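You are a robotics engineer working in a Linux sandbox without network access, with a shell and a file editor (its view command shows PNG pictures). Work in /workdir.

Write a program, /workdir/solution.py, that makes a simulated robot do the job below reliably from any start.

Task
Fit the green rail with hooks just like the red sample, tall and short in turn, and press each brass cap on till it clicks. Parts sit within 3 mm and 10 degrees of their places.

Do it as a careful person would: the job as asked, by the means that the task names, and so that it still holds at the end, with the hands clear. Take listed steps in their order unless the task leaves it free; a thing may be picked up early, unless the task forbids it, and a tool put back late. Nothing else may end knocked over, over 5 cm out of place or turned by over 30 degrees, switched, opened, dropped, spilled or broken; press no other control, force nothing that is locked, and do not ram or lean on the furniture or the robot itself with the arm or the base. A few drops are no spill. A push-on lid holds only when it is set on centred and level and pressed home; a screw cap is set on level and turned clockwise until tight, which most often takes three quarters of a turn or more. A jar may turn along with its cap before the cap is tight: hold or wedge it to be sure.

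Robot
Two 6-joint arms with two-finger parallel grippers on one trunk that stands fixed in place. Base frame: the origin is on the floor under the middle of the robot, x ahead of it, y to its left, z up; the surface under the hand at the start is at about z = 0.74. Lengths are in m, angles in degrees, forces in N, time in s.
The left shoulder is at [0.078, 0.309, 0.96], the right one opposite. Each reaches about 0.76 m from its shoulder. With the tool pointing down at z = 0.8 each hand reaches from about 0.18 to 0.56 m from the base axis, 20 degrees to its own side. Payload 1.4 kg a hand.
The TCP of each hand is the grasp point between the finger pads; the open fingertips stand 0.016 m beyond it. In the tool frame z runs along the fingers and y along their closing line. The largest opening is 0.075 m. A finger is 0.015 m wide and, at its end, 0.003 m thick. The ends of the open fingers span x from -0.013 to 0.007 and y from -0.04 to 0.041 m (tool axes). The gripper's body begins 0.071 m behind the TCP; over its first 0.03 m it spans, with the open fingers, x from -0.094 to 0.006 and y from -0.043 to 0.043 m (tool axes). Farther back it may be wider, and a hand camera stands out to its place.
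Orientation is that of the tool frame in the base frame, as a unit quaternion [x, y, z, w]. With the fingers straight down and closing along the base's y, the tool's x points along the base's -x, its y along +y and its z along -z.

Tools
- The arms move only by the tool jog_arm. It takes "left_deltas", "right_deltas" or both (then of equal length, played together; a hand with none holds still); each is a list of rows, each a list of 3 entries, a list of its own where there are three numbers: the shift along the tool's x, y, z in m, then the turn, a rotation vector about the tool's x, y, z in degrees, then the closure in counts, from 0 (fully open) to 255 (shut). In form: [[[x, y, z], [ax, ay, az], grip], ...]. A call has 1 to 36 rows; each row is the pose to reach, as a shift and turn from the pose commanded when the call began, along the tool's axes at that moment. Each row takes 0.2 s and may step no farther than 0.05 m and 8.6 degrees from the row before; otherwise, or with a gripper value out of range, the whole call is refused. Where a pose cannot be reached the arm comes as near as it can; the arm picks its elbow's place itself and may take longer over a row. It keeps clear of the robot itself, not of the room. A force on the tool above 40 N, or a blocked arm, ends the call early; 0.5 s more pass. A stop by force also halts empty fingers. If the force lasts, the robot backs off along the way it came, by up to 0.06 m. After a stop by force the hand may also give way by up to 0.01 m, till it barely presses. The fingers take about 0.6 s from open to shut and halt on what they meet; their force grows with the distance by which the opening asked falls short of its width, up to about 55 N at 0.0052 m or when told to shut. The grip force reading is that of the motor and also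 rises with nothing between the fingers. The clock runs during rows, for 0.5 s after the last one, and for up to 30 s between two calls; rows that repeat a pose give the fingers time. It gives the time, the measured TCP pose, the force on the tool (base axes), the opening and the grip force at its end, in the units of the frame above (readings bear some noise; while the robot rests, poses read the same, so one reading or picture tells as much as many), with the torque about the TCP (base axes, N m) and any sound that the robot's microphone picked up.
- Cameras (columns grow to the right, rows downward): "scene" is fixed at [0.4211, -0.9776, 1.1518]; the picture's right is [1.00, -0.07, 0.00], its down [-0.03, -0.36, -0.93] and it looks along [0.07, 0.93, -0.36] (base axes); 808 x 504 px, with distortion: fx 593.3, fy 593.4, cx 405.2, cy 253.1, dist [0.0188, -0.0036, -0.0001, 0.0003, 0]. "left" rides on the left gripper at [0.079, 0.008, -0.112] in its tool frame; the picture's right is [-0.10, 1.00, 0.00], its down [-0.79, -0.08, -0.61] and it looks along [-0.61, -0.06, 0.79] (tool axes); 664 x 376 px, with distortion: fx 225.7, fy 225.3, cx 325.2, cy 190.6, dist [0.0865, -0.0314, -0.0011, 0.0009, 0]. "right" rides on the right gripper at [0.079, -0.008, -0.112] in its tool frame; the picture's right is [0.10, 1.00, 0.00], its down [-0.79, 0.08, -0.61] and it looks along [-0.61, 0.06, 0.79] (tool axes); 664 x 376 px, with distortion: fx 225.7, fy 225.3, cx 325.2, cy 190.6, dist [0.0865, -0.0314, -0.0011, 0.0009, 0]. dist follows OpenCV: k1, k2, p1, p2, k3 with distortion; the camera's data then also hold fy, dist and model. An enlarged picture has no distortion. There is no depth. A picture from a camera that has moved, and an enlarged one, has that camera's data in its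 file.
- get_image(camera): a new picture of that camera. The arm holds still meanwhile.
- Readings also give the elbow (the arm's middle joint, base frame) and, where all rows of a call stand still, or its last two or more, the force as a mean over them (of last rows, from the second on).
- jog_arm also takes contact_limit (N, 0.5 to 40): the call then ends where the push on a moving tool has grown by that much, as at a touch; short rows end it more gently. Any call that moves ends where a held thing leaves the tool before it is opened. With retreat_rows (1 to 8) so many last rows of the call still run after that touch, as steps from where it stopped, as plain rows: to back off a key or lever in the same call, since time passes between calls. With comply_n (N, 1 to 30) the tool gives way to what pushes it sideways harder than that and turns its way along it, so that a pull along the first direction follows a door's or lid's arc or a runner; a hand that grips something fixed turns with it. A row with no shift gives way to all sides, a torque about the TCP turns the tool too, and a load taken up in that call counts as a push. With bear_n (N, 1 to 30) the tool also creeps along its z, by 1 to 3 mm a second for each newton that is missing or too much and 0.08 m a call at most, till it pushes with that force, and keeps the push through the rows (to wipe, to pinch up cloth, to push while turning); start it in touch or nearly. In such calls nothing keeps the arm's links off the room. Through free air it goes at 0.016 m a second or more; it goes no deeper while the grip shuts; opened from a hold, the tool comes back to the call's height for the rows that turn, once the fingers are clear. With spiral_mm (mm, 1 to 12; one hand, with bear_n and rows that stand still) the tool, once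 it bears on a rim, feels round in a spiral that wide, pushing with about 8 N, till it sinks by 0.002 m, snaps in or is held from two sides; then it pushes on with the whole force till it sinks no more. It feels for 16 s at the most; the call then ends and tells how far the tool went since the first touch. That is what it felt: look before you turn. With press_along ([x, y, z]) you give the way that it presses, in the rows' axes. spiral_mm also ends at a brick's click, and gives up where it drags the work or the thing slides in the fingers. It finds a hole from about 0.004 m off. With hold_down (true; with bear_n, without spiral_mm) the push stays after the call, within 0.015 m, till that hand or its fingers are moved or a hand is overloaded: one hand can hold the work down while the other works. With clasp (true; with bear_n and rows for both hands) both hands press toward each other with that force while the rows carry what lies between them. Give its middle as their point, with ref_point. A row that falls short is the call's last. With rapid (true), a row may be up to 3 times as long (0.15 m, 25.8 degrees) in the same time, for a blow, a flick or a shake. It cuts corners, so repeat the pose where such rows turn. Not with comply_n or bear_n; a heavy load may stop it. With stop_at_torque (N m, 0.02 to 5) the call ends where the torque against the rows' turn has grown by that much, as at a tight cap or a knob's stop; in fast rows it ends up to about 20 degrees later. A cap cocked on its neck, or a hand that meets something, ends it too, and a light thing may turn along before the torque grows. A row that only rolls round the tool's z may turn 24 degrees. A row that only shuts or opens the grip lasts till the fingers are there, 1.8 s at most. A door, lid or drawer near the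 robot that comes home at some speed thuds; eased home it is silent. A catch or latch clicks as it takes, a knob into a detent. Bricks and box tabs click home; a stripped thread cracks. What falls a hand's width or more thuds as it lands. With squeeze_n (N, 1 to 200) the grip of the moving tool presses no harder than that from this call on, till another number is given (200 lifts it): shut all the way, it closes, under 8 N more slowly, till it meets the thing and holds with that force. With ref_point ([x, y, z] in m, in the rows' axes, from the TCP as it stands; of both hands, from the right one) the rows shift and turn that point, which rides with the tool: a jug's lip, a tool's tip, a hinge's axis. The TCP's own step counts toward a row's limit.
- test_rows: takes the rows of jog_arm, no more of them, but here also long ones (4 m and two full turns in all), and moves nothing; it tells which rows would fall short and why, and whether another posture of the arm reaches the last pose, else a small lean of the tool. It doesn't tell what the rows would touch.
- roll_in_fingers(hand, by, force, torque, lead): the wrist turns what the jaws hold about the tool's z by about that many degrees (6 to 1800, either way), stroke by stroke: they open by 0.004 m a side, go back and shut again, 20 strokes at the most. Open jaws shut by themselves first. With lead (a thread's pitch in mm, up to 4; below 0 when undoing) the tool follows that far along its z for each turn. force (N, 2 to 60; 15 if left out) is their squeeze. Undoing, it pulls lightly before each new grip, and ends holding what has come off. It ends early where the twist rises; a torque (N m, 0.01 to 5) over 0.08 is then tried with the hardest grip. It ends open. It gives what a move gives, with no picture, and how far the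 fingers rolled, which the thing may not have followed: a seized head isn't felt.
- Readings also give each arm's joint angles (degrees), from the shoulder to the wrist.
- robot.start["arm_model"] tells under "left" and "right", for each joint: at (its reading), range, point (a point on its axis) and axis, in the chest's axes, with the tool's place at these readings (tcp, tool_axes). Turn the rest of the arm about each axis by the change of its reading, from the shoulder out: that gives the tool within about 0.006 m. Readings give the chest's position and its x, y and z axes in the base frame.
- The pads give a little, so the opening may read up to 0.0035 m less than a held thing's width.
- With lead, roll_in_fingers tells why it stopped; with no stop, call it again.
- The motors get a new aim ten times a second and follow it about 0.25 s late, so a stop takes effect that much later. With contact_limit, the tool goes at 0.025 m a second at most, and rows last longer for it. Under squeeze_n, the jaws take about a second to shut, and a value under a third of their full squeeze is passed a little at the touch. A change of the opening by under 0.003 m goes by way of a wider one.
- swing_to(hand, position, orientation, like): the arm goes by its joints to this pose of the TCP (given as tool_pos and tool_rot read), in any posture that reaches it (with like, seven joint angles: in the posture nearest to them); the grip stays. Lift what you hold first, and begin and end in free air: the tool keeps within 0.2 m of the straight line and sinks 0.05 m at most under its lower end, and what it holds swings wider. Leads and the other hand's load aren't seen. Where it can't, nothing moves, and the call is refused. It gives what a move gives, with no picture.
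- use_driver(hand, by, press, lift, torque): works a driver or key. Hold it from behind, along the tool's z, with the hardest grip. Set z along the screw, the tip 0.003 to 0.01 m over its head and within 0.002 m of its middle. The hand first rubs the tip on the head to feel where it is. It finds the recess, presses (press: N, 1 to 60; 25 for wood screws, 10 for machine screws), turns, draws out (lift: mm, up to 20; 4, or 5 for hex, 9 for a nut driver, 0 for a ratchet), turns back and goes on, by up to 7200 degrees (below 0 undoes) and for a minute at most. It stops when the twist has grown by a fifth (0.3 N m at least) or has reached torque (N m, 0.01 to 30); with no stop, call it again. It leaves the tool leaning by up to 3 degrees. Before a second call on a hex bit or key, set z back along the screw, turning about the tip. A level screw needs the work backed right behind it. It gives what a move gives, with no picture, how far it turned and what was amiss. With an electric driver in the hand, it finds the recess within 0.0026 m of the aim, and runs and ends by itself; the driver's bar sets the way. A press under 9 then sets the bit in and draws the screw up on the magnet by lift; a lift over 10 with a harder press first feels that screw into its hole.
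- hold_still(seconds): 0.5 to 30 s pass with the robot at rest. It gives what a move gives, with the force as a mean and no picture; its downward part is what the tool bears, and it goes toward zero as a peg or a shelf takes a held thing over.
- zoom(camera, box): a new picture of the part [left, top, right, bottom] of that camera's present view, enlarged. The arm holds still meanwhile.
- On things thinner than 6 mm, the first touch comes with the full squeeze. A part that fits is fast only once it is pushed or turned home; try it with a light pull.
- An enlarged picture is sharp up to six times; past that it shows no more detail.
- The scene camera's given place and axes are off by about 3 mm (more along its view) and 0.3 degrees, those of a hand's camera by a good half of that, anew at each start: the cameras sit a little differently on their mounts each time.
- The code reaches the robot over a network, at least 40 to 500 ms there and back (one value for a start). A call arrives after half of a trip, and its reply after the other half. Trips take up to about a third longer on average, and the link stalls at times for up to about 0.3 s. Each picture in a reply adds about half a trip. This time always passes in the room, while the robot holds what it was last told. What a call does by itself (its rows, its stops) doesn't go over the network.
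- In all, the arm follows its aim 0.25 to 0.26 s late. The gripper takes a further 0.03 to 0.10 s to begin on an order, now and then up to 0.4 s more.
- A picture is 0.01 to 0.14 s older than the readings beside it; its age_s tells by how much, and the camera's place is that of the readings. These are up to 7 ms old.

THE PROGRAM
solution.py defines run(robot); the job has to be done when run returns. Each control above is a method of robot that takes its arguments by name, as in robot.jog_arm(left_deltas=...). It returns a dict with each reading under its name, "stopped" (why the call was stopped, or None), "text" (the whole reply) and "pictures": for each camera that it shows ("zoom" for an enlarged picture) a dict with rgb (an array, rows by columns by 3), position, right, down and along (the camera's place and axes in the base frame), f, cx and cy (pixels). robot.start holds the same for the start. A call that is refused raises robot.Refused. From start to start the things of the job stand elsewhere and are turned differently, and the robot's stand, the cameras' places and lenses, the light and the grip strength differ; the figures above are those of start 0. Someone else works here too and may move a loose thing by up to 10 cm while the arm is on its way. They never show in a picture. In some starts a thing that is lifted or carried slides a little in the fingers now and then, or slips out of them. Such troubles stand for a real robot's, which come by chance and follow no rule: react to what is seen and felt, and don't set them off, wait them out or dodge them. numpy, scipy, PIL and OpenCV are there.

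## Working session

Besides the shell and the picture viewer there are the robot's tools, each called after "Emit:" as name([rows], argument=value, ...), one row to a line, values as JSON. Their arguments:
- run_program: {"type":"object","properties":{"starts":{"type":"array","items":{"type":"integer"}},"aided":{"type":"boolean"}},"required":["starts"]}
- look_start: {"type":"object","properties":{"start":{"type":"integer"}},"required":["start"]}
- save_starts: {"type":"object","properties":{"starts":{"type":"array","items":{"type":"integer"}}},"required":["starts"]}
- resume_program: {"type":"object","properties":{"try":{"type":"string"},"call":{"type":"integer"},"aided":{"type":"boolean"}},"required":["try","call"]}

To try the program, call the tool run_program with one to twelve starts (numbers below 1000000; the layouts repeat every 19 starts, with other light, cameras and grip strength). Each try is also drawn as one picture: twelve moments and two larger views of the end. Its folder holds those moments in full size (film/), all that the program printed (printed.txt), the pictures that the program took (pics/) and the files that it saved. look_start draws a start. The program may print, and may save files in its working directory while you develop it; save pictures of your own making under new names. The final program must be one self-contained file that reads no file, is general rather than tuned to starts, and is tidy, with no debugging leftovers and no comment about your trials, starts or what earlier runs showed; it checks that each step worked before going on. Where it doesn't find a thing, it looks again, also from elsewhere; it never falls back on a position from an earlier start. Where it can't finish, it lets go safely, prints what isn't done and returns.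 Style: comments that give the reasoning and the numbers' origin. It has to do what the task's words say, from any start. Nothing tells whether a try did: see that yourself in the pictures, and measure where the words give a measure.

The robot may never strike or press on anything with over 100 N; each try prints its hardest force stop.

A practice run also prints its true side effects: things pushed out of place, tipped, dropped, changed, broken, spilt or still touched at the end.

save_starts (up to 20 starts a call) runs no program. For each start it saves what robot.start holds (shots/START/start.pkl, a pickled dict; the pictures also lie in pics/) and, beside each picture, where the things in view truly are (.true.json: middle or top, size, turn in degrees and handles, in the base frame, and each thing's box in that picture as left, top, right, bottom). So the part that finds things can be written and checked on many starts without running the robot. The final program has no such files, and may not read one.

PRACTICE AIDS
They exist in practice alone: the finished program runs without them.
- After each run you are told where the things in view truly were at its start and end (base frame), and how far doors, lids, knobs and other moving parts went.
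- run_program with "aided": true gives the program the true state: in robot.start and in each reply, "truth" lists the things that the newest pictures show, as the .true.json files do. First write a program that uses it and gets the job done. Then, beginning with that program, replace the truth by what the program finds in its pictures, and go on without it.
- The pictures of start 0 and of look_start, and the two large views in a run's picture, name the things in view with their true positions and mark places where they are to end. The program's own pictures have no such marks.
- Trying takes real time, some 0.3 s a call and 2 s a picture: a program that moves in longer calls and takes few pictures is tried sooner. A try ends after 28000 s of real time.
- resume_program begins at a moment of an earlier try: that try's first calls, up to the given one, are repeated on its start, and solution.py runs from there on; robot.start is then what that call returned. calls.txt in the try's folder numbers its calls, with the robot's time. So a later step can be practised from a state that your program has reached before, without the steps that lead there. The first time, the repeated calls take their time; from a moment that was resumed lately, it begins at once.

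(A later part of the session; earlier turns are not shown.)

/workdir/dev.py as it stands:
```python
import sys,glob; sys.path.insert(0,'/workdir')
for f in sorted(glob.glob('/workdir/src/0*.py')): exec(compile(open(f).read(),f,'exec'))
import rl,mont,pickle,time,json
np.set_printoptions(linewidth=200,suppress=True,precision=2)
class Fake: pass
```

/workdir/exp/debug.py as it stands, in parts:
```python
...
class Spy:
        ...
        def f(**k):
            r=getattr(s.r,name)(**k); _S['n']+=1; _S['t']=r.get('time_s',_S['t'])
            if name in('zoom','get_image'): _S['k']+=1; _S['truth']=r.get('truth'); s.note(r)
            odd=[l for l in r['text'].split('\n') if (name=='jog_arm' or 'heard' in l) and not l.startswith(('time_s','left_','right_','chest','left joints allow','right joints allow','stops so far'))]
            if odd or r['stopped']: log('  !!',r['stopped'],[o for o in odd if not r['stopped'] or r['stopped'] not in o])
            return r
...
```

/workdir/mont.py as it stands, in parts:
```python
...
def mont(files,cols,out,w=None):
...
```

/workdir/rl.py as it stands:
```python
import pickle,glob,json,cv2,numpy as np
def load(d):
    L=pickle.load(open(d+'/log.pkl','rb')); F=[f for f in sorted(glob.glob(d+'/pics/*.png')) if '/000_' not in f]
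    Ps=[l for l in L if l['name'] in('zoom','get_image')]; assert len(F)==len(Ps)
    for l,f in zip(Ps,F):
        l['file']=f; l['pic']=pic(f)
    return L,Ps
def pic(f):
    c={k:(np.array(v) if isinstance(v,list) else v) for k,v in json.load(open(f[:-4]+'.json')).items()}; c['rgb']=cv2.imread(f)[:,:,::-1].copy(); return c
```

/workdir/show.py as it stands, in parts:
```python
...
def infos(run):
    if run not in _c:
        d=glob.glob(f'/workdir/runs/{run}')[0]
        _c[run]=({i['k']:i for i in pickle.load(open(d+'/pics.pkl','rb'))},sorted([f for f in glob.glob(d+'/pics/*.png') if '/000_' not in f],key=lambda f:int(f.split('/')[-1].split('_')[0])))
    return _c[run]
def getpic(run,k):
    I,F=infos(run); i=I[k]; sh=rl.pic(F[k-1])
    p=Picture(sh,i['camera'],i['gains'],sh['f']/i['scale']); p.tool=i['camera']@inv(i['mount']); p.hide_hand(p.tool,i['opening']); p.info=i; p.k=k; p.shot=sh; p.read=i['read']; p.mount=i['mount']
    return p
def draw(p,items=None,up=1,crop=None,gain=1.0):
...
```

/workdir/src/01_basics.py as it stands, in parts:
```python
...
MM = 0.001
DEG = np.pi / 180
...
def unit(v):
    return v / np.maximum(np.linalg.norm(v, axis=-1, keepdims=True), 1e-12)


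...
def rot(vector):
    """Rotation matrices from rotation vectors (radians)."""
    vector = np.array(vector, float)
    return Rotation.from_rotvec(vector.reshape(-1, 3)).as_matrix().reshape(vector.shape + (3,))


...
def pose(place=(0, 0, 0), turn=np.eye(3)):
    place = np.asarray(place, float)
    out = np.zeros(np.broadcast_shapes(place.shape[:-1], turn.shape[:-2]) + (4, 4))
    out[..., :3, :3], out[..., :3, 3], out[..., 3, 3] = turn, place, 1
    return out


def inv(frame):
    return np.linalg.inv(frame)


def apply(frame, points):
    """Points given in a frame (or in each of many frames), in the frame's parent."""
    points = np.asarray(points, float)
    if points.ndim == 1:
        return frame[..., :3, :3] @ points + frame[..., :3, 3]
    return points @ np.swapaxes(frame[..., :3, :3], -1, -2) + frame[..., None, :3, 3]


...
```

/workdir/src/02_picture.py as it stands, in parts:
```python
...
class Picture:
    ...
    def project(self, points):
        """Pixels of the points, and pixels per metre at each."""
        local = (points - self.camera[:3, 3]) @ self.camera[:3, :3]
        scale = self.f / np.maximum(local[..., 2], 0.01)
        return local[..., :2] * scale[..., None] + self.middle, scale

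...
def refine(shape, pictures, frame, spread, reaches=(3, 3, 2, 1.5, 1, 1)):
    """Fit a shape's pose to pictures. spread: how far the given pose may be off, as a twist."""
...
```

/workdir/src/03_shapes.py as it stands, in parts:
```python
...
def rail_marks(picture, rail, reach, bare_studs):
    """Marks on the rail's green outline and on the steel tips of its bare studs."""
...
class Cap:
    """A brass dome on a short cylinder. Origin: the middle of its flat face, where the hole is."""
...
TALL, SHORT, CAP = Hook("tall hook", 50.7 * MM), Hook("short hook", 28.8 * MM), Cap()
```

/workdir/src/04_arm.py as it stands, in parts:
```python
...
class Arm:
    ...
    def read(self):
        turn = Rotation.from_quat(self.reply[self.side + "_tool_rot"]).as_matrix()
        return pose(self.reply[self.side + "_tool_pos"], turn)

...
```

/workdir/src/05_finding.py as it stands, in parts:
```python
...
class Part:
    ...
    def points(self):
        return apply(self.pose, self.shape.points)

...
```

```bash
cd /workdir && grep -v "lower" runs/009_start13/dbg.txt | cut -c1-190 | awk '/MOVE/{f=1} f' | head -150
```

```text
[170 307s] MOVE 0 right tall hook upright [518.3 -104.2 768.4] w 14 lean 18 -> fitted [444.5 -313.4 780.3]
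[173 317s] pic53 0.2s 10 | tall upright [518 -102 768] 1.00
[176 320s] sighted pic54 upright [-0.8 0. 0.6] [-0.2 -0.1 0.2] 1.00 ERR [1.4 -1.6 -1. ] tilt 0/0 yaw -1
[182 330s] shut 14.0 14.2 miss [-0.5 -0. 1. ]
[186 336s] sighted pic56 held [-0.1 -0. 0.9] [-0. -0.1 -0.6] 0.75 ERR [0.1 -0.3 -0.3] tilt 0/0 yaw 0
[191 341s] over pic57 [0.4 0.5 0. ] ERR [1. -1.5 0.6] tilt 1/0 yaw -1
[203 356s] sighted pic58 fitted [0.5 -1.2 0.3] [-0.1 0.4 -0.8] 1.00 ERR [-0.1 0.3 -0.6] tilt 0/0 yaw -0
[203 356s] MOVE 1 right short hook upright [384.9 -144.2 748.1] w 14 lean 18 -> fitted [447.1 -229.4 772. ]
[205 360s] pic59 0.2s 9 | short upright [384 -143 748] 1.00
[208 367s] sighted pic60 upright [-0.2 -0.4 -0.2] [-0.8 -0.3 0.2] 1.00 ERR [1.8 -2.1 -0.2] tilt 0/1 yaw -1
[213 374s] shut 14.1 14.2 miss [0.5 -1. -0.9]
[217 380s] sighted pic62 held [-0.8 -0. -0.3] [-0.6 -2.1 0.6] 0.79 ERR [0.1 -0. -0.2] tilt 1/2 yaw -0
[222 386s] over pic63 [0.5 -0.2 -0. ] ERR [-1. 0.2 -0.3] tilt 1/0 yaw -0
[233 399s] sighted pic64 fitted [-0.8 -0.5 -0. ] [1.1 -2.6 0.4] 0.95 ERR [0.6 -0.4 -0.6] tilt 0/3 yaw -0
[233 399s] MOVE 2 left tall hook upright [624.7 108.3 768.5] w 14 lean 42 -> fitted [444.2 -145.4 780.3]
[236 408s] pic65 0.2s 8 | tall upright [625 109 768] 0.99
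[239 412s] sighted pic66 upright [-0.8 0.2 0.2] [0.1 0.1 -0.2] 0.99 ERR [2.5 -2.3 -0.6] tilt 0/0 yaw -0
[245 420s] shut 13.7 14.2 miss [0.3 -0.1 0.6]
[249 426s] sighted pic68 held [-0.3 -0. 1.4] [0.4 0.5 -0.6] 0.71 ERR [0.6 0.3 -0.5] tilt 0/1 yaw 2
[259 437s] over pic69 [-0.3 0.3 -0.2] ERR [0.8 0.8 -0.1] tilt 0/0 yaw 1
[271 451s] sighted pic70 fitted [1.5 0.7 1. ] [0.1 0.1 0.6] 0.98 ERR [-0. -0.8 -1.4] tilt 0/0 yaw 0
[271 451s] MOVE 3 left short hook upright [515.8 207. 760. ] w 14 lean 18 -> upright [320. -40. 748.]
[273 456s] pic71 0.2s 7 | short upright [515 207 760] 1.00
[276 462s] sighted pic72 upright [-0.1 -0.3 0.5] [0.2 -0.3 0.1] 1.00 ERR [2.2 -1.6 -0.9] tilt 0/1 yaw 0
[286 475s] shut 14.2 14.2 miss [0.3 -0.2 -0. ]
[287 478s] !! stopped in row 7 (left hand): the held thing left the tool; the commanded pose is now the measured one []
[287 478s] TROUBLE stopped in row 7 (left hand): the held thing left the tool; the commanded pose is now the measured one
[296 489s] pic73 0.9s 7 | short upright [514 205 760] 0.99 ; tall upright [456 111 769] 0.84
[298 493s] pic74 0.2s 7 | short upright [514 205 760] 0.99
[298 493s] MOVE 3 left short hook upright [513.8 205.3 760. ] w 14 lean 18 -> upright [320. -40. 748.]
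[300 497s] pic75 0.2s 7 | short upright [514 208 760] 1.00
[303 503s] sighted pic76 upright [-1.1 -1.5 0.4] [0.4 -0.1 -0.1] 1.00 ERR [2. -1.9 -0.8] tilt 0/0 yaw 0
[308 511s] shut 14.0 14.2 miss [0.1 -0.1 -1.1]
[311 518s] sighted pic77 held [0.6 0.7 -4.2] [-9.5 3.9 -0.6] 0.80 ERR [1. -0.1 -3.7] tilt 15/10 yaw 1
[311 518s] SLID
[314 521s] over pic78 [-1.1 1.2 -0.1] ERR [1.1 1.4 -4.2] tilt 6/0 yaw 0
[323 533s] pic79 0.1s 7 | short upright [319 -41 748] 1.00
[323 533s] MOVE 3 right short hook upright [319.4 -40.9 748. ] w 14 lean 18 -> fitted [446.8 -61.4 772. ]
[327 546s] pic80 0.2s 7 | cap upright [372 20 747] 0.99 ; short upright [319 -38 748] 1.00
[330 552s] sighted pic81 upright [-1.3 0.7 0.6] [-0.6 0.2 0.5] 0.97 ERR [2.2 -2.5 -1. ] tilt 0/1 yaw -1
[335 560s] shut 14.1 14.2 miss [0. 0.3 -0.4]
[339 566s] sighted pic83 held [-0.1 -0.3 0.4] [-0.2 -0.1 -1.3] 0.69 ERR [-1.1 -0.2 -0.1] tilt 1/0 yaw -0
[343 570s] over pic84 [0.1 -0.1 -0.4] ERR [-0.6 -0.9 -0. ] tilt 1/0 yaw -1
[353 585s] sighted pic85 fitted [1.5 -0.3 0.1] [0.9 1.2 -0.8] 1.00 ERR [-1.2 -0.5 -0.4] tilt 0/1 yaw -0
[353 585s] MOVE 4 left tall hook upright [455.5 110.7 768.6] w 14 lean 17 -> fitted [443.9 22.6 780.3]
[356 596s] pic86 0.9s 6 | tall upright [457 111 769] 0.63
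[359 603s] sighted pic87 upright [-0.1 0.4 0.8] [-0.5 -0.6 -0.7] 0.56 ERR [1.5 -0.6 -1.3] tilt 0/1 yaw 1
[359 603s] TROUBLE the tall hook is not where it should be
[368 616s] pic88 0.4s 6 | cap upright [451 237 759] 0.97 ; cap upright [371 19 747] 0.93 ; tall upright [456 110 768] 0.93
[370 620s] pic89 0.2s 6 | tall upright [457 110 769] 0.96
[370 620s] MOVE 4 left tall hook upright [456.9 109.8 768.5] w 14 lean 18 -> fitted [443.9 22.6 780.3]
[372 624s] pic90 1.6s 6 | 
[375 631s] sighted pic91 upright [0.2 1.3 -0. ] [-0.5 -1.1 -0.9] 0.54 ERR [1.2 -0.5 -0.5] tilt 0/1 yaw 1
[375 631s] TROUBLE the tall hook is not where it should be
[384 645s] pic92 0.4s 6 | cap upright [451 237 759] 0.95 ; cap upright [371 19 747] 0.96 ; tall upright [456 110 768] 0.93
[384 645s] MOVE 4 left tall hook upright [456.3 110.2 768.5] w 14 lean 18 -> fitted [443.9 22.6 780.3]
[386 650s] pic93 1.6s 6 | 
[389 657s] sighted pic94 upright [1.2 0.8 -0.1] [-0.4 -1.1 -0.9] 0.60 ERR [1. -0.4 -0.3] tilt 0/1 yaw 1
[389 657s] TROUBLE the tall hook is not where it should be
[398 671s] pic95 0.3s 6 | cap upright [452 237 759] 0.95 ; cap upright [371 19 747] 0.93 ; tall upright [456 110 768] 0.94
[400 675s] pic96 0.1s 6 | cap upright [372 18 747] 0.96
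[400 675s] MOVE 4 left tall hook upright [456.5 110. 768.4] w 14 lean 18 -> fitted [443.9 22.6 780.3]
[402 678s] pic97 0.9s 6 | tall upright [457 110 769] 0.63
[405 684s] sighted pic98 upright [0.5 0.4 0.3] [-0.5 -0.8 -0.8] 0.58 ERR [1.3 -0. -0.9] tilt 0/1 yaw 1
[405 684s] TROUBLE the tall hook is not where it should be
[414 698s] pic99 0.5s 6 | cap upright [451 236 759] 0.97 ; cap upright [371 18 747] 0.96 ; tall upright [456 110 768] 0.95
[416 702s] pic100 0.2s 6 | tall upright [457 110 769] 0.97
[416 702s] MOVE 4 left tall hook upright [456.5 109.7 768.6] w 14 lean 17 -> fitted [443.9 22.6 780.3]
[418 705s] pic101 1.5s 6 | 
[421 713s] sighted pic102 upright [0.6 1.4 -0.6] [-0.5 -1. -0.9] 0.54 ERR [1.2 -0.5 -0. ] tilt 0/1 yaw 1
[421 713s] TROUBLE the tall hook is not where it should be
[430 726s] pic103 0.4s 6 | cap upright [452 236 759] 0.96 ; cap upright [371 18 747] 0.94 ; tall upright [457 110 768] 0.93
[430 726s] MOVE 4 left tall hook upright [456.9 109.8 768.4] w 14 lean 18 -> fitted [443.9 22.6 780.3]
[432 731s] pic104 0.9s 6 | tall upright [457 111 769] 0.63
[435 738s] sighted pic105 upright [0.3 0.4 0.3] [-0.3 -0.5 -0.6] 0.58 ERR [1.1 -1.3 -0.8] tilt 0/1 yaw 1
[435 738s] TROUBLE the tall hook is not where it should be
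[444 752s] pic106 0.5s 6 | cap upright [451 237 759] 0.95 ; cap upright [371 19 747] 0.82 ; tall upright [457 110 768] 0.94
[446 756s] pic107 0.2s 6 | tall upright [456 110 769] 0.95
[448 758s] pic108 0.1s 6 | cap upright [373 18 747] 0.93
[448 758s] MOVE 4 left tall hook upright [456.3 109.9 768.5] w 14 lean 18 -> fitted [443.9 22.6 780.3]
[450 761s] pic109 0.9s 6 | tall upright [457 110 768] 0.64
[453 768s] sighted pic110 upright [0.6 0.6 0.2] [-0.2 -0.8 -0.9] 0.56 ERR [1.4 -0.3 -0.7] tilt 0/1 yaw 2
[453 768s] TROUBLE the tall hook is not where it should be
[462 782s] pic111 0.4s 6 | cap upright [451 236 759] 0.96 ; cap upright [371 18 747] 0.98 ; tall upright [456 110 768] 0.93
[462 782s] MOVE 4 left tall hook upright [456.4 109.8 768.4] w 14 lean 18 -> fitted [443.9 22.6 780.3]
[464 787s] pic112 1.7s 6 | 
[467 795s] sighted pic113 upright [0.9 1.2 -0.3] [-0.3 -1.2 -1.2] 0.60 ERR [1.2 -0.5 -0.1] tilt 0/1 yaw 1
[467 795s] TROUBLE the tall hook is not where it should be
[476 808s] pic114 0.3s 6 | cap upright [452 236 759] 0.95 ; cap upright [371 18 747] 0.95 ; tall upright [457 110 768] 0.93
[478 812s] pic115 0.2s 6 | tall upright [457 110 769] 0.94
[478 812s] MOVE 4 left tall hook upright [456.7 109.7 768.5] w 14 lean 18 -> fitted [443.9 22.6 780.3]
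[480 815s] pic116 0.8s 6 | tall upright [457 112 769] 0.62
[483 822s] sighted pic117 upright [0.5 -0.3 0.8] [-0.2 -0.5 -0.7] 0.61 ERR [0.6 -0.8 -1.3] tilt 0/1 yaw 1
[483 822s] TROUBLE the tall hook is not where it should be
[492 836s] pic118 0.4s 6 | cap upright [451 236 759] 0.97 ; cap upright [371 18 747] 0.94 ; tall upright [457 110 768] 0.93
[494 840s] pic119 0.2s 6 | cap upright [373 18 747] 0.86
[494 840s] MOVE 4 left tall hook upright [456.7 109.7 768.4] w 14 lean 18 -> fitted [443.9 22.6 780.3]
[496 843s] pic120 1.7s 6 | 
[499 850s] sighted pic121 upright [0.1 0.4 0.4] [-0.1 -0.7 -0.7] 0.59 ERR [1.6 0.5 -0.8] tilt 0/1 yaw 1
[499 850s] TROUBLE the tall hook is not where it should be
[508 864s] pic122 0.4s 6 | cap upright [451 237 759] 0.95 ; cap upright [371 19 747] 0.95 ; tall upright [456 110 768] 0.93
[510 868s] pic123 0.2s 6 | tall upright [457 110 769] 0.96
[510 868s] MOVE 4 left tall hook upright [456.8 110.1 768.5] w 14 lean 18 -> fitted [443.9 22.6 780.3]
[512 872s] pic124 0.9s 6 | tall upright [457 112 769] 0.65
[515 878s] sighted pic125 upright [0.6 0.2 0.4] [-0.3 -0.6 -0.8] 0.57 ERR [0.6 -1.4 -0.9] tilt 0/1 yaw 1
[515 878s] TROUBLE the tall hook is not where it should be
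[524 892s] pic126 0.5s 6 | cap upright [451 237 759] 0.94 ; cap upright [371 19 747] 0.81 ; tall upright [456 110 768] 0.94
[524 892s] MOVE 4 left tall hook upright [456.2 110.1 768.5] w 14 lean 18 -> fitted [443.9 22.6 780.3]
[526 897s] pic127 1.9s 6 | 
[529 905s] sighted pic128 upright [0.5 0.7 0.1] [-0.3 -0.8 -0.8] 0.51 ERR [1.6 -0.2 -0.6] tilt 0/1 yaw 1
[529 905s] TROUBLE the tall hook is not where it should be
[538 918s] pic129 0.4s 6 | cap upright [451 236 759] 0.95 ; cap upright [371 19 747] 0.96 ; tall upright [456 110 768] 0.94
[540 922s] pic130 0.2s 6 | tall upright [457 111 769] 0.97
[542 924s] pic131 0.1s 6 | cap upright [372 19 747] 0.94
[542 924s] MOVE 5 right cap dome [369.4 -299.9 747. ] w 22 lean 0 -> None None
[545 934s] pic132 0.2s 6 | cap dome [370 -300 747] 0.87
[548 940s] sighted pic133 dome [-0.4 1.2 -0.8] [0. 0.1 0. ] 0.84 ERR [0.1 -1.4 0.8] tilt 180/180
[552 945s] shut 20.6 22.0 miss [0.1 0.4 0.1]
[553 948s] handover room 16.516290611124653 [15.4 45. 94.6 -52. 63.5 78.2] [-14. 46.1 68.9 43.3 -70. -98.3] [0.2 1. 0. 0.5 0. 0.9]
[555 952s] sighted pic134 held [1.7 1.8 0.4] [-4.8 0.9 -0.3] 0.75 ERR [-0. -3.9 -1.4] tilt 87/94
[555 952s] SLID
[557 960s] sighted pic135 held [-0.5 -7.7 -6.3] [0.2 -0. 0. ] 0.71 ERR [0.5 3.8 4.8] tilt 87/94
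[559 962s] sighted pic136 held [0.1 0.3 0.4] [0.4 -0.1 -0.1] 0.73 ERR [0.4 3.5 4.4] tilt 87/93
[563 968s] shut 20.7 22.0 miss [-0.4 -0.1 0.4]
[567 977s] sighted pic137 held [0.3 1.1 0.7] [8.2 -1.5 2.4] 0.83 ERR [0.4 2.4 2.8] tilt 87/85
[567 977s] SLID
[567 977s] TROUBLE there is no way to set the cap down
[568 979s] !! None ['heard: thud']
[576 992s] pic138 0.1s 6 | cap rim [621 79 763] 0.95
[578 995s] pic139 0.2s 6 | cap rim [619 82 763] 0.97
[580 999s] pic140 0.2s 6 | cap rim [622 83 763] 0.97
[580 999s] MOVE 5 right cap upright [551.4 -209.7 759. ] w 22 lean 18 -> fitted [465.3 -313.3 773.4]
[583 1009s] pic141 0.1s 6 | cap upright [552 -210 759] 0.99
[586 1012s] sighted pic142 upright [1.3 -2.3 -2.4] [1.1 1.1 0. ] 0.94 ERR [-0.9 2.1 2.4] tilt 0/2
[595 1023s] shut 20.9 22.0 miss [-0.1 0.3 -0.8]
[599 1028s] sighted pic144 held [1.3 -0.2 -0.4] [1.2 -0.4 -0. ] 0.85 ERR [-2. 0.3 1.6] tilt 1/1
[602 1031s] over pic145 [-0.2 -0.5 0.2] ERR [-0.8 -0.5 1.4] tilt 2/0
[608 1038s] !! None ['heard: snap']
[613 1045s] sighted pic146 fitted [1.9 -0.1 -1.1] [-0. 0.1 0. ] 0.55 ERR [-0.9 0.1 1.7] tilt 0/0
[613 1045s] MOVE 6 right cap upright [372.3 18.8 747. ] w 22 lean 6 -> fitted [465.1 -229.3 773.4]
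[615 1050s] pic147 0.1s 5 | cap upright [372 21 747] 0.97
[618 1053s] sighted pic148 upright [-0.3 -0. -0.2] [0.1 0.2 0. ] 0.90 ERR [0.9 -2.2 0.2] tilt 0/0
[623 1059s] shut 20.6 22.0 miss [-0.3 -0.3 0.3]
[627 1065s] sighted pic150 held [0.7 -0.2 -2.3] [0.5 -0.4 0. ] 0.92 ERR [-1.8 0.5 1.7] tilt 0/1
[627 1065s] SLID
[631 1070s] over pic151 [0. -0.2 -0.4] ERR [-1.1 1.2 3. ] tilt 1/0
[638 1078s] !! None ['heard: snap']
[643 1084s] sighted pic152 fitted [1.1 0.5 -1.2] [-0.2 -0.2 -0. ] 0.56 ERR [-1.1 -0.5 1.8] tilt 0/0
[643 1084s] MOVE 7 left cap dome [373.1 166.4 747. ] w 22 lean 0 -> None None
[646 1092s] pic153 0.2s 4 | cap dome [373 167 747] 0.76
```

```bash
cd /workdir && grep -v "lower" runs/009_start13/dbg.txt | cut -c1-190 | awk '/MOVE 7 left cap dome/{f=1} f' | head -40; export OMP_NUM_THREADS=1 && python3 show.py 009_start13 3 560 77 78 133 134 135 136 137 138 153
```

```text
[643 1084s] MOVE 7 left cap dome [373.1 166.4 747. ] w 22 lean 0 -> None None
[646 1092s] pic153 0.2s 4 | cap dome [373 167 747] 0.76
[649 1096s] sighted pic154 dome [0.4 -1.2 -2. ] [-0.1 0.1 0. ] 0.84 ERR [1.5 0.8 2. ] tilt 180/180
[653 1101s] shut 20.1 22.0 miss [0. -0. 0.3]
[654 1104s] handover room 17.768436155221636 [-15.2 46.8 93.2 -56.5 -65.3 -77.1] [14.2 43. 74.1 34.6 67.5 100.2] [0.2 -1. 0. 0.5 0. 0.9]
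[656 1108s] sighted pic155 held [-1. -3.8 -0.6] [0. -0.3 -6.8] 0.31 ERR [-3.8 1.1 0.6] tilt 86/87
[656 1108s] SLID
[658 1113s] sighted pic156 held [-4.9 6.8 -1.5] [-0.2 0. 0.5] 0.73 ERR [1.1 -5.8 2. ] tilt 86/87
[660 1116s] sighted pic157 held [0.4 -0.4 -1.4] [-0.3 0. 0.6] 0.73 ERR [0.8 -5.4 3.4] tilt 86/87
[664 1121s] shut 20.4 22.0 miss [1. 0.4 -0.5]
[668 1130s] sighted pic158 held [-0.2 -0.6 1. ] [-3. -0. 3.5] 0.92 ERR [1.2 -3.8 2.1] tilt 86/84
[670 1136s] sighted pic159 held [-1.1 -0.6 0.9] [-2. -1.6 -0. ] 0.88 ERR [-0.8 -3.8 2.6] tilt 5/3
[673 1139s] over pic160 [-0.1 -0.5 -0.1] ERR [-2.1 -3.8 4.1] tilt 4/0
[683 1152s] pic161 0.1s 4 | cap upright [537 -62 759] 0.96
[683 1152s] MOVE 7 right cap upright [537.2 -61.8 759. ] w 22 lean 24 -> fitted [465. -145.3 773.4]
[685 1156s] pic162 0.1s 4 | cap upright [538 -61 759] 0.96
[688 1159s] sighted pic163 upright [2.4 -0.5 -0.2] [-0.3 0.3 0. ] 0.97 ERR [-1.1 -1.4 0.2] tilt 0/1
[693 1165s] shut 20.7 22.0 miss [0.7 0. -0.3]
[697 1170s] sighted pic165 held [0.7 0.1 -0.9] [0.5 0.7 -0. ] 0.84 ERR [-2.1 -0.8 1.1] tilt 1/1
[701 1174s] over pic166 [-0.4 -0.2 -0. ] ERR [-0.6 0.3 0.6] tilt 1/0
[707 1181s] !! None ['heard: snap']
[712 1188s] sighted pic167 fitted [1.6 0. -0.8] [0.2 0.4 -0. ] 0.49 ERR [-1.6 -0. 1.4] tilt 0/0
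[712 1188s] MOVE 8 left cap upright [450.9 236.4 759. ] w 22 lean 24 -> fitted [464.9 -61.3 773.4]
[715 1197s] pic168 0.1s 3 | cap upright [451 237 759] 0.98
[718 1201s] sighted pic169 upright [0. -0.8 -1.9] [0.7 0.2 0. ] 0.97 ERR [0.4 -0. 1.9] tilt 0/1
[721 1206s] shut 20.3 22.0 miss [0. 0.1 0.3]
[723 1209s] !! stopped in row 2 (left hand): the held thing left the tool; the commanded pose is now the measured one []
[723 1209s] TROUBLE stopped in row 2 (left hand): the held thing left the tool; the commanded pose is now the measured one
[732 1222s] pic170 0.3s 3 | cap upright [450 237 759] 0.98 ; tall upright [456 111 769] 0.92
[734 1225s] pic171 0.1s 3 | cap upright [450 237 759] 0.98
[734 1225s] MOVE 8 left cap upright [449.9 236.6 759. ] w 22 lean 24 -> fitted [464.9 -61.3 773.4]
[736 1230s] pic172 0.1s 3 | cap upright [449 239 759] 0.99
[739 1233s] sighted pic173 upright [1.9 0.5 -1.1] [-0.7 0.7 0. ] 0.96 ERR [-0.9 -2.7 1.1] tilt 0/1
[749 1245s] shut 20.2 22.0 miss [-0.1 -0.5 -0.7]
[753 1250s] sighted pic175 held [0.7 -0.3 -0.7] [0.2 0.6 -0. ] 0.75 ERR [-2.9 0.7 1.8] tilt 1/1
[759 1257s] over pic176 [0.6 -0.5 0.4] ERR [-2.5 0.4 1.2] tilt 1/0
[765 1264s] !! None ['heard: snap']
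[770 1271s] sighted pic177 fitted [2. -0.9 -1.2] [-0. 0.4 0. ] 0.70 ERR [-2. 0.9 1.8] tilt 0/0
[772 1278s] cpu 68.328366001
```

View /workdir/pics/m.png

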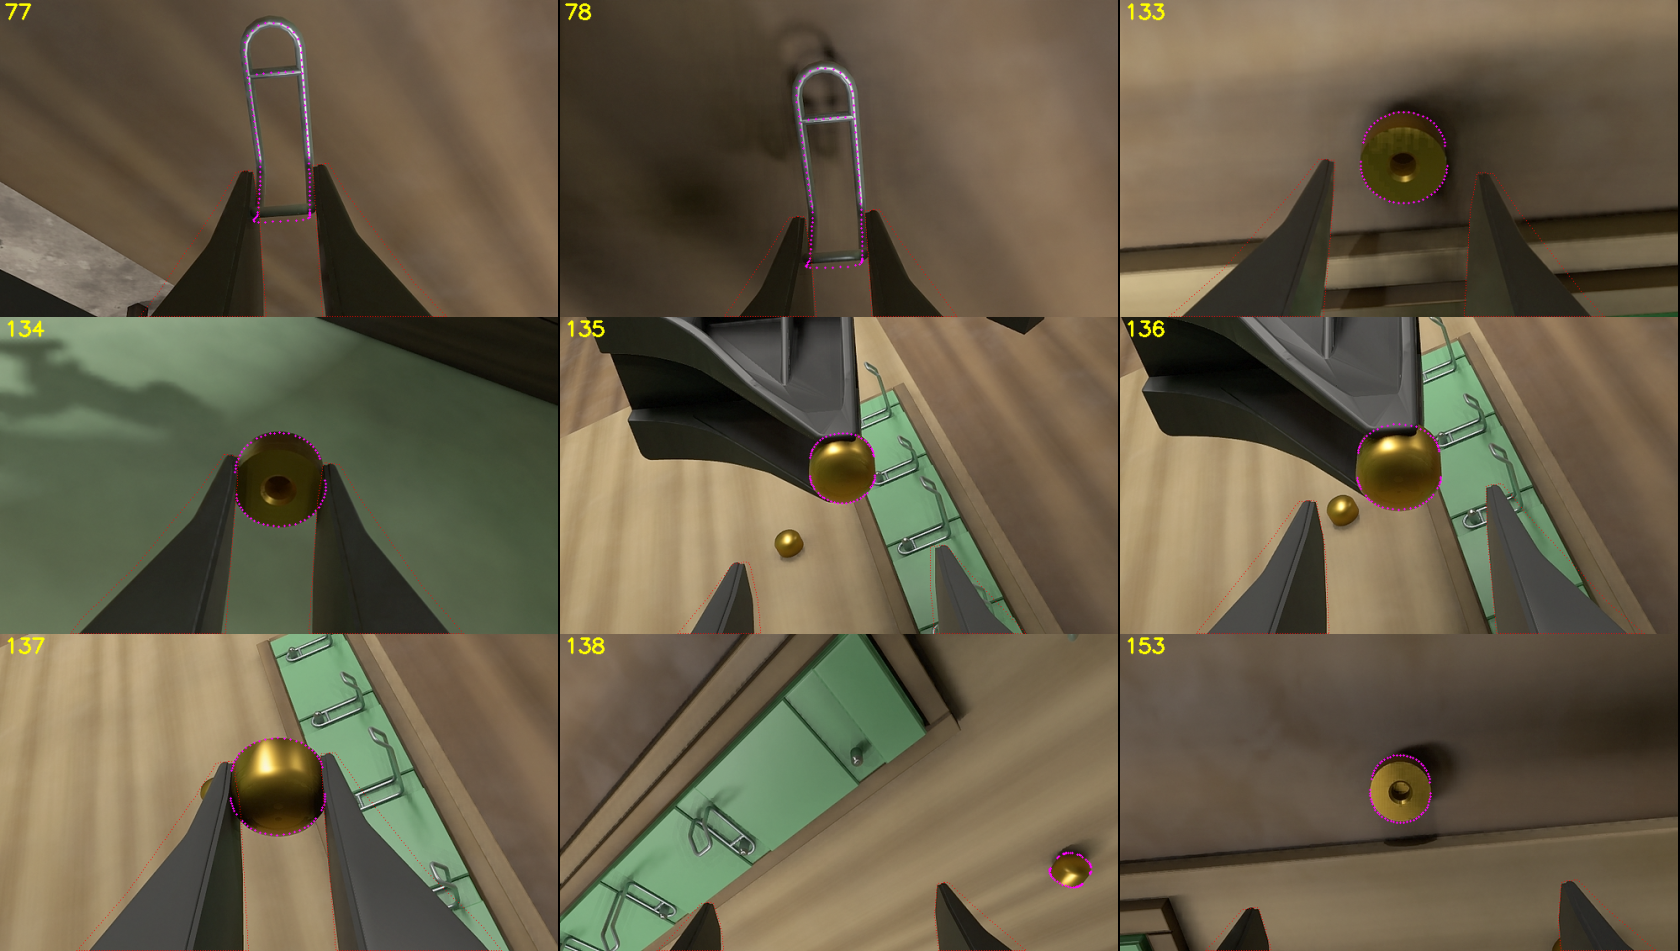

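```bash
cd /workdir && for r in 009_start10 009_start13; do awk '/MOVE/{m=$0} /over pic/{printf "\n%s | ", substr(m,index(m,"MOVE")+5,16)} /lower/{if(m)printf "(%s %s %s) ", $4,$5,$6} /snap/{printf "SNAP "}' runs/$r/dbg.txt; done; cat regress.py; cat dev.py
```

```text
0 right tall hoo | (750.4 1.0 0.5) (749.6 1.4 5.5) 
0 right tall hoo | (777.2 -0.2 1.2) (776.0 -0.2 0.4) (773.7 -1.3 -0.4) (772.4 -1.4 0.7) (770.9 -1.7 2.8) (770.9 -0.5 2.2) (770.7 0.5 4.5) 
1 right short ho | (766.3 1.3 0.4) (766.2 2.4 0.7) (765.9 3.2 1.2) (765.7 4.2 1.5) (765.5 5.1 3.8) 
1 right short ho | (771.7 -1.5 -2.2) (770.9 -1.1 -1.8) (769.1 -1.7 -2.6) (768.7 -0.9 -2.6) (767.9 -0.5 -0.4) (767.5 0.3 1.9) (767.5 1.5 2.3) 
2 left tall hook | (777.9 0.1 0.2) (777.0 0.4 -1.1) (776.5 1.1 -0.4) (775.5 1.3 -1.0) (774.7 1.7 0.7) (774.6 2.8 2.0) (774.4 3.8 4.8) 
3 left short hoo | (753.3 -0.4 -0.9) (752.0 -0.5 -0.8) (751.3 -0.0 -0.6) (750.1 -0.0 1.2) (749.9 1.0 2.5) (749.6 1.9 5.3) 
3 left short hoo | (774.6 -0.1 0.3) (773.3 -0.2 0.5) (772.0 -0.3 1.9) (770.9 -0.2 2.7) (770.7 0.8 4.8) (770.6 1.9 5.3) 
4 left tall hook | (773.3 -0.6 -1.7) (772.2 -0.5 -1.7) (771.3 -0.2 -1.0) (770.1 -0.2 0.4) (769.6 0.5 2.2) (769.6 1.7 6.6) 
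5 right cap upri | (775.4 -0.4 0.1) (773.8 0.0 -2.0) (771.9 0.0 1.1) (771.4 1.5 4.2) (770.7 2.8 6.0) SNAP (769.6 3.7 11.7) (769.1 1.5 4.1) 
6 right cap upri | (771.4 0.3 0.0) (769.3 0.2 3.4) (768.9 1.8 4.6) (768.3 3.2 7.5) SNAP (767.3 4.2 7.5) (767.0 1.7 4.9) 
7 left cap uprig | (776.8 1.9 -0.4) (776.0 3.0 1.1) (775.7 4.7 1.1) (775.4 6.4 5.2) (774.9 7.8 4.7) (774.6 9.5 6.8) (773.5 10.3 4.5) (768.9 7.8 -0.5) (768.5 9.4 0.0) (767.8 10.7 1.1) (767.2 1.4 1.7) 
7 right cap lean | (773.1 0.2 -0.9) (771.3 0.4 -1.5) (770.2 1.3 2.9) (769.8 2.9 6.0) SNAP (768.7 3.7 5.8) (768.1 1.4 4.8) 
8 left cap uprig | (774.8 0.3 -0.9) (773.1 0.6 1.3) (770.8 0.3 -1.1) (769.8 1.3 2.6) (769.1 2.6 4.0) (768.6 4.1 7.5) SNAP (767.3 4.8 8.8) (766.9 1.6 1.6) 
9 left cap uprig | (772.3 -0.3 0.2) (769.7 -0.8 0.0) (769.1 0.6 1.3) (768.6 2.1 3.9) (768.0 3.5 6.8) SNAP (766.7 4.2 10.7) (766.3 1.6 1.2) 
0 right tall hoo | (774.6 -2.1 -4.5) (773.6 -1.9 -2.9) (772.5 -1.8 -2.4) (771.6 -1.5 -2.4) (771.6 -0.3 -2.4) (771.2 0.5 3.8) (770.8 1.3 4.4) 
1 right short ho | (787.2 -0.7 -1.4) (785.7 -1.0 -1.0) (785.0 -0.5 -0.4) (783.8 -0.5 0.1) (783.3 0.2 0.6) (783.1 1.2 5.1) 
2 left tall hook | (778.0 -0.6 -0.7) (777.0 -0.4 0.0) (777.0 0.8 -0.2) (774.8 -0.3 0.3) (774.8 0.9 2.9) (774.4 1.7 1.5) (774.0 2.5 3.1) 
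3 left short hoo | (752.6 1.0 0.1) (751.0 0.6 1.0) (749.7 0.6 -0.7) (749.5 1.5 3.8) 
3 right short ho | (771.8 -0.5 -0.2) (771.1 -0.0 -1.1) (770.9 1.0 1.8) (770.2 1.5 3.0) (770.0 2.5 6.6) 
5 right cap upri | (772.0 -0.1 -0.5) (769.9 -0.2 -0.3) (769.2 1.1 2.7) (768.3 2.2 7.5) SNAP (767.4 3.3 9.4) (766.8 1.4 6.7) 
6 right cap upri | (775.4 0.6 0.2) (774.2 1.4 -0.4) (771.4 0.6 0.7) (770.5 1.7 3.0) (770.0 3.2 5.9) SNAP (768.8 4.0 7.6) (768.4 1.6 3.9) 
7 left cap dome  | (757.2 -0.3 -0.3) (756.0 -0.3 -0.6) (754.8 -0.3 -0.8) (753.7 -0.2 0.4) (753.9 1.2 3.2) 
7 right cap upri | (772.4 -0.1 2.9) (771.1 0.6 2.1) (770.7 2.1 7.0) (770.0 3.4 9.2) SNAP (768.3 3.8 11.7) (768.2 1.8 2.6) 
8 left cap uprig | (773.8 0.3 0.4) (771.4 -0.1 -1.5) (770.1 0.6 1.8) (769.9 2.4 3.2) SNAP (768.8 3.3 4.7) (767.8 1.0 1.9) exec(open('/workdir/show.py').read().split("if __name__")[0])
from multiprocessing import Pool
NM={'tall wire hook':TALL,'short wire hook':SHORT,'brass dome cap':CAP}
def railtrue(run):
    return pose([*[o['centre'] for i in infos(run)[0].values() for o in i['truth'] or [] if o['name']=='green rail'][0][:2],0])
def one(a):
    run,k=a; cv2.setNumThreads(1); p=getpic(run,k); rail=p.info['rail']; T=Table(rail); T.fitted=[Part(SH[n],f,'upright',[]) for n,f in p.info['fitted']]; T.observe(p); out=[]; used=set()
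    for o in p.info['truth']:
        if o['name'] in NM:
            c=apply(rail@inv(railtrue(run)),o['centre']); s=NM[o['name']]
            if any(np.linalg.norm(q.centre-c)<0.015 for q in T.fitted): continue
            q=[q for q in T.loose if np.linalg.norm(q.centre-c)<0.03 and (q.shape is CAP)==(s is CAP)]; q.sort(key=lambda q:np.linalg.norm(q.centre-c))
            sc=p.project(c)[1]/1000; tag=f"{run[:3]}_{run.split('start')[1]}:{k} {s.name[:5]} t{o['tilt']} sc{sc:.1f}"
            if q:
                q=q[0]; used.add(q); tilt=np.arccos(np.clip(q.pose[2,2],-1,1))/DEG
                ok=q.shape is s and abs(tilt-o['tilt'])<12 and not (q.rest=='leaning' and o['tilt']%90<3)
                out.append(('ok' if ok else 'wrong',s.name,q.shape.match(p,q.pose),tag+f" -> {q.shape.name[:5]} {q.rest} {tilt:.0f} {q.shape.match(p,q.pose):.2f}"))
            elif T.well_seen(p,c+CORNERS*0.02,1.0): out.append(('miss',s.name,0,tag))
    out+=[('extra',q.shape.name,0,f"{run[:3]}_{run.split('start')[1]}:{k} {q.shape.name} {q.rest} {q.centre.round(2)} {q.shape.match(p,q.pose):.2f}") for q in T.loose if q not in used]
    return out
if __name__=='__main__':
    runs=[r.split('/')[-1] for a in sys.argv[1:] for r in sorted(glob.glob('runs/'+a))]
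    jobs=[(r,k) for r in runs for k,i in infos(r)[0].items() if 'rail' in i]; t=time.time()
    R=sum(Pool(2).map(one,jobs,1),[])
    print(len(jobs),'pics',f'{time.time()-t:.0f}s',{k:sum(r[0]==k for r in R) for k in ('ok','wrong','miss','extra')},{n:np.percentile([r[2] for r in R if r[0]=='ok' and r[1]==n],[5,50]) for n in SH})
    print(' | '.join(r[0]+' '+r[3] for r in R if r[0]!='ok')[:3500])
import sys,glob; sys.path.insert(0,'/workdir')
for f in sorted(glob.glob('/workdir/src/0*.py')): exec(compile(open(f).read(),f,'exec'))
import rl,mont,pickle,time,json
np.set_printoptions(linewidth=200,suppress=True,precision=2)
class Fake: pass
```

```bash
cd /workdir && grep -v "lower" runs/009_start10/dbg.txt | cut -c1-190 | awk '/MOVE 7 left/{f=1} /MOVE 8/{f=0} f' | head -40; grep -E "TROUBLE|SLID" runs/009_start10/dbg.txt
```

```text
[458 600s] MOVE 7 left cap upright [634.7 7.3 759. ] w 22 lean 42 -> fitted [465.3 -57.3 773.4]
[461 610s] pic105 0.1s 3 | cap upright [634 8 759] 0.94
[464 614s] sighted pic106 upright [1.8 -0.9 -2.4] [1.3 2.4 0. ] 0.89 ERR [-1.1 -1.8 2.3] tilt 0/3
[475 624s] shut 20.9 22.0 miss [-0.3 0.1 -0.4]
[479 628s] sighted pic108 held [1.2 0.9 0.1] [0.4 3.2 0. ] 0.76 ERR [1.8 -0.5 0.2] tilt 3/4
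[483 632s] over pic109 [-0.2 -0.1 -0. ] ERR [3.2 0.1 0.6] tilt 3/0
[498 646s] TROUBLE the cap did not click
[507 655s] pic110 0.2s 3 | cap leaning [485 -63 770] 0.84
[510 665s] pic111 0.3s 3 | cap leaning [484 -64 771] 0.91
[512 668s] pic112 0.3s 3 | cap leaning [483 -62 771] 0.92
[512 668s] MOVE 7 right cap leaning [483.3 -62.2 771.4] w 22 lean 9 -> fitted [465.3 -57.3 773.4]
[514 672s] pic113 0.3s 3 | cap leaning [485 -64 771] 0.91
[517 675s] sighted pic114 leaning [0.1 2.1 -2.1] [0.1 0.5 -0.1] 0.93 ERR [-1.5 -1.3 2.3] tilt 21/21
[522 679s] shut 20.4 22.0 miss [0.1 -0.3 -0.7]
[526 683s] sighted pic116 held [1.4 0.1 -1. ] [-0.9 3. -0. ] 0.67 ERR [-2.8 -1.1 1.1] tilt 0/4
[530 686s] over pic117 [0.5 -0.2 -0.3] ERR [-1.4 -0.8 0.9] tilt 0/1
[536 692s] !! None ['heard: snap']
[541 697s] sighted pic118 fitted [0.9 0.8 -0.6] [0.1 0.5 0. ] 0.42 ERR [-0.9 -0.8 1.2] tilt 0/1
[171 263s] SLID
[228 334s] SLID
[320 445s] SLID
[414 552s] SLID
[498 646s] TROUBLE the cap did not click
[547 709s] TROUBLE the cap is not where it should be
[572 739s] SLID
[605 772s] SLID
```

```bash
cd /workdir && export OMP_NUM_THREADS=1 && cat > t1.py <<'EOF'
exec(open('/workdir/show.py').read().split("if __name__")[0])
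ims=[]
for run,ks in (('009_start10',(107,109)),('009_start13',(174,176))):
  rail=[i['rail'] for i in infos(run)[0].values() if 'rail' in i][0]
  for k in ks:
    p=getpic(run,k); im=draw(p,gain=.8)
    pts,n,o,w=rail_marks(p,rail,3*MM,[])
    for q,ww in zip(p.project(pts)[0],w): cv2.circle(im,tuple(np.round(q).astype(int)),1,(0,255,255) if ww>0 else (255,0,0),-1)
    loc=apply(inv(rail),pts)
    print(run,k,[(np.round(np.median(o[(w>0)&m])*1000,2),((w>0)&m).sum()) for m in (loc[:,0]>.028,loc[:,0]<-.028)])
    ims.append(im)
mont.mont(ims,2,'/workdir/pics/m.png',800)
EOF
python3 t1.py
```

```text
009_start10 107 [(np.float64(0.19), np.int64(32)), (np.float64(0.2), np.int64(5))]
009_start10 109 [(np.float64(-0.23), np.int64(30)), (np.float64(0.47), np.int64(8))]
009_start13 174 [(np.float64(-0.22), np.int64(44)), (np.float64(0.99), np.int64(23))]
009_start13 176 [(np.float64(0.76), np.int64(26)), (np.float64(-0.0), np.int64(7))]
```

View /workdir/pics/m.png

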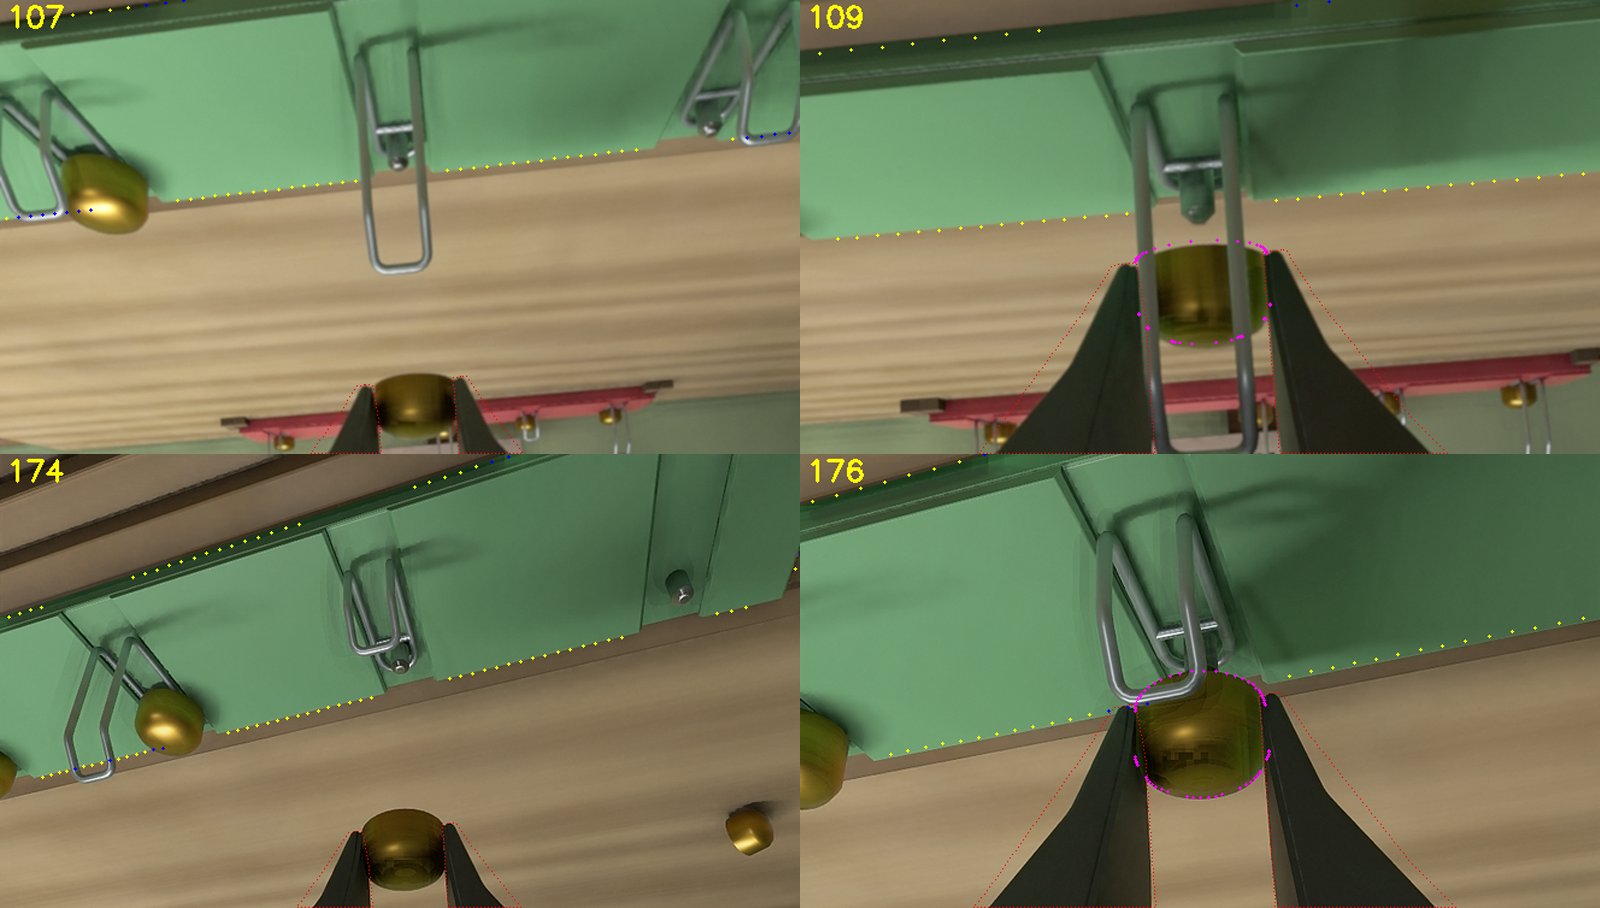

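```bash
cd /workdir && export OMP_NUM_THREADS=1 && cat > truthlib.py <<'EOF'
exec(open('/workdir/show.py').read().split("if __name__")[0])
NM={'tall wire hook':TALL,'short wire hook':SHORT,'brass dome cap':CAP}
_M={}
def toour(run):
    if run not in _M:
        I=infos(run)[0]; o=[o for i in I.values() for o in i['truth'] or [] if o['name']=='green rail'][0]
        rail=[i['rail'] for i in I.values() if 'rail' in i][0]
        _M[run]=rail@inv(pose([*o['centre'][:2],0],rot(Z*(o['yaw']+90)*DEG)))
    return _M[run]
def mid(s,f): return apply(f,(s.points.max(0)+s.points.min(0))/2)
def truth_of(run,p,s,f):
    c=[(apply(toour(run),o['centre'])-mid(s,f),o) for o in p.info['truth'] or [] if NM.get(o['name']) is s]
    return min(c,key=lambda c:np.linalg.norm(c[0])) if c else (np.full(3,9.),None)
def runs_of(*pats): return [r.split('/')[-1] for a in pats for r in sorted(glob.glob('/workdir/runs/'+a)) if glob.glob(r+'/pics.pkl')]
EOF
cat > t1.py <<'EOF'
exec(open('/workdir/truthlib.py').read())
om=Cap.marks
for run in runs_of('009*'):
  P=[getpic(run,k) for k,i in infos(run)[0].items() if 'prior' in i and i['prior'][0]=='cap']
  for b in (0,0.5,1.0):
    def marks(s,p,f,r):
        a=om(s,p,f,r); return a[0],a[1],a[2]+b/p.project(a[0])[1],a[3]
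    Cap.marks=marks; out={}
    for p in P:
        n,f0,rest=p.info['prior']; f=refine(CAP,[p],f0,np.r_[np.full(3,5*MM),np.full(3,.5*DEG)],(4,3,2,1.5,1,1,1))
        d,o=truth_of(run,p,CAP,f)
        if np.linalg.norm(d)<.012 and o['tilt']%180<8: out.setdefault(rest+p.info['side'][0],[]).append(1000*d@unit(f[:3,3]-p.camera[:3,3]))
    print(run,b,{k:f'{np.mean(v):.1f}±{np.std(v):.1f}/{len(v)}' for k,v in sorted(out.items())})
EOF
python3 t1.py
```

```text
009_start10 0 {'fittedl': '-7.8±0.0/2', 'fittedr': '-5.9±1.2/3', 'heldl': '-4.3±0.2/3', 'heldr': '-4.3±1.2/3', 'uprightl': '-3.7±0.7/3', 'uprightr': '-3.0±0.1/2'}
009_start10 0.5 {'fittedl': '-5.8±0.0/2', 'fittedr': '-4.1±1.0/3', 'heldl': '-3.0±0.2/3', 'heldr': '-3.0±1.1/3', 'uprightl': '-2.3±0.6/3', 'uprightr': '-1.5±0.1/2'}
009_start10 1.0 {'fittedl': '-3.8±0.0/2', 'fittedr': '-2.2±0.8/3', 'heldl': '-1.7±0.1/3', 'heldr': '-1.8±1.1/3', 'uprightl': '-0.8±0.6/3', 'uprightr': '-0.1±0.1/2'}
009_start13 0 {'domel': '-1.6±0.0/1', 'domer': '-0.7±0.0/1', 'fittedl': '-4.8±0.0/1', 'fittedr': '-6.4±1.4/3', 'heldl': '-3.4±0.0/1', 'heldr': '-2.9±0.4/4', 'uprightl': '-1.9±0.4/2', 'uprightr': '-2.3±1.5/3'}
009_start13 0.5 {'domel': '-0.3±0.0/1', 'domer': '0.7±0.0/1', 'fittedl': '-3.0±0.0/1', 'fittedr': '-4.4±1.3/3', 'heldl': '-2.1±0.0/1', 'heldr': '-1.6±0.4/4', 'uprightl': '-0.5±0.4/2', 'uprightr': '-0.7±1.5/3'}
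009_start13 1.0 {'domel': '1.2±0.0/1', 'domer': '2.2±0.0/1', 'fittedl': '-1.2±0.0/1', 'fittedr': '-2.3±1.1/3', 'heldl': '-0.9±0.0/1', 'heldr': '-0.3±0.4/4', 'uprightl': '0.9±0.4/2', 'uprightr': '0.8±1.6/3'}
009_start5 0 {'fittedl': '-6.1±0.0/1', 'fittedr': '-5.6±0.7/3', 'heldl': '-3.3±0.0/1', 'heldr': '-3.5±0.4/3', 'uprightl': '-3.0±0.0/1', 'uprightr': '-2.0±0.5/3'}
009_start5 0.5 {'fittedl': '-4.3±0.0/1', 'fittedr': '-3.7±0.6/3', 'heldl': '-2.0±0.0/1', 'heldr': '-2.2±0.4/3', 'uprightl': '-1.6±0.0/1', 'uprightr': '-0.6±0.5/3'}
009_start5 1.0 {'fittedl': '-2.4±0.0/1', 'fittedr': '-1.9±0.5/3', 'heldl': '-0.7±0.0/1', 'heldr': '-0.9±0.4/3', 'uprightl': '-0.2±0.0/1', 'uprightr': '0.9±0.5/3'}
```

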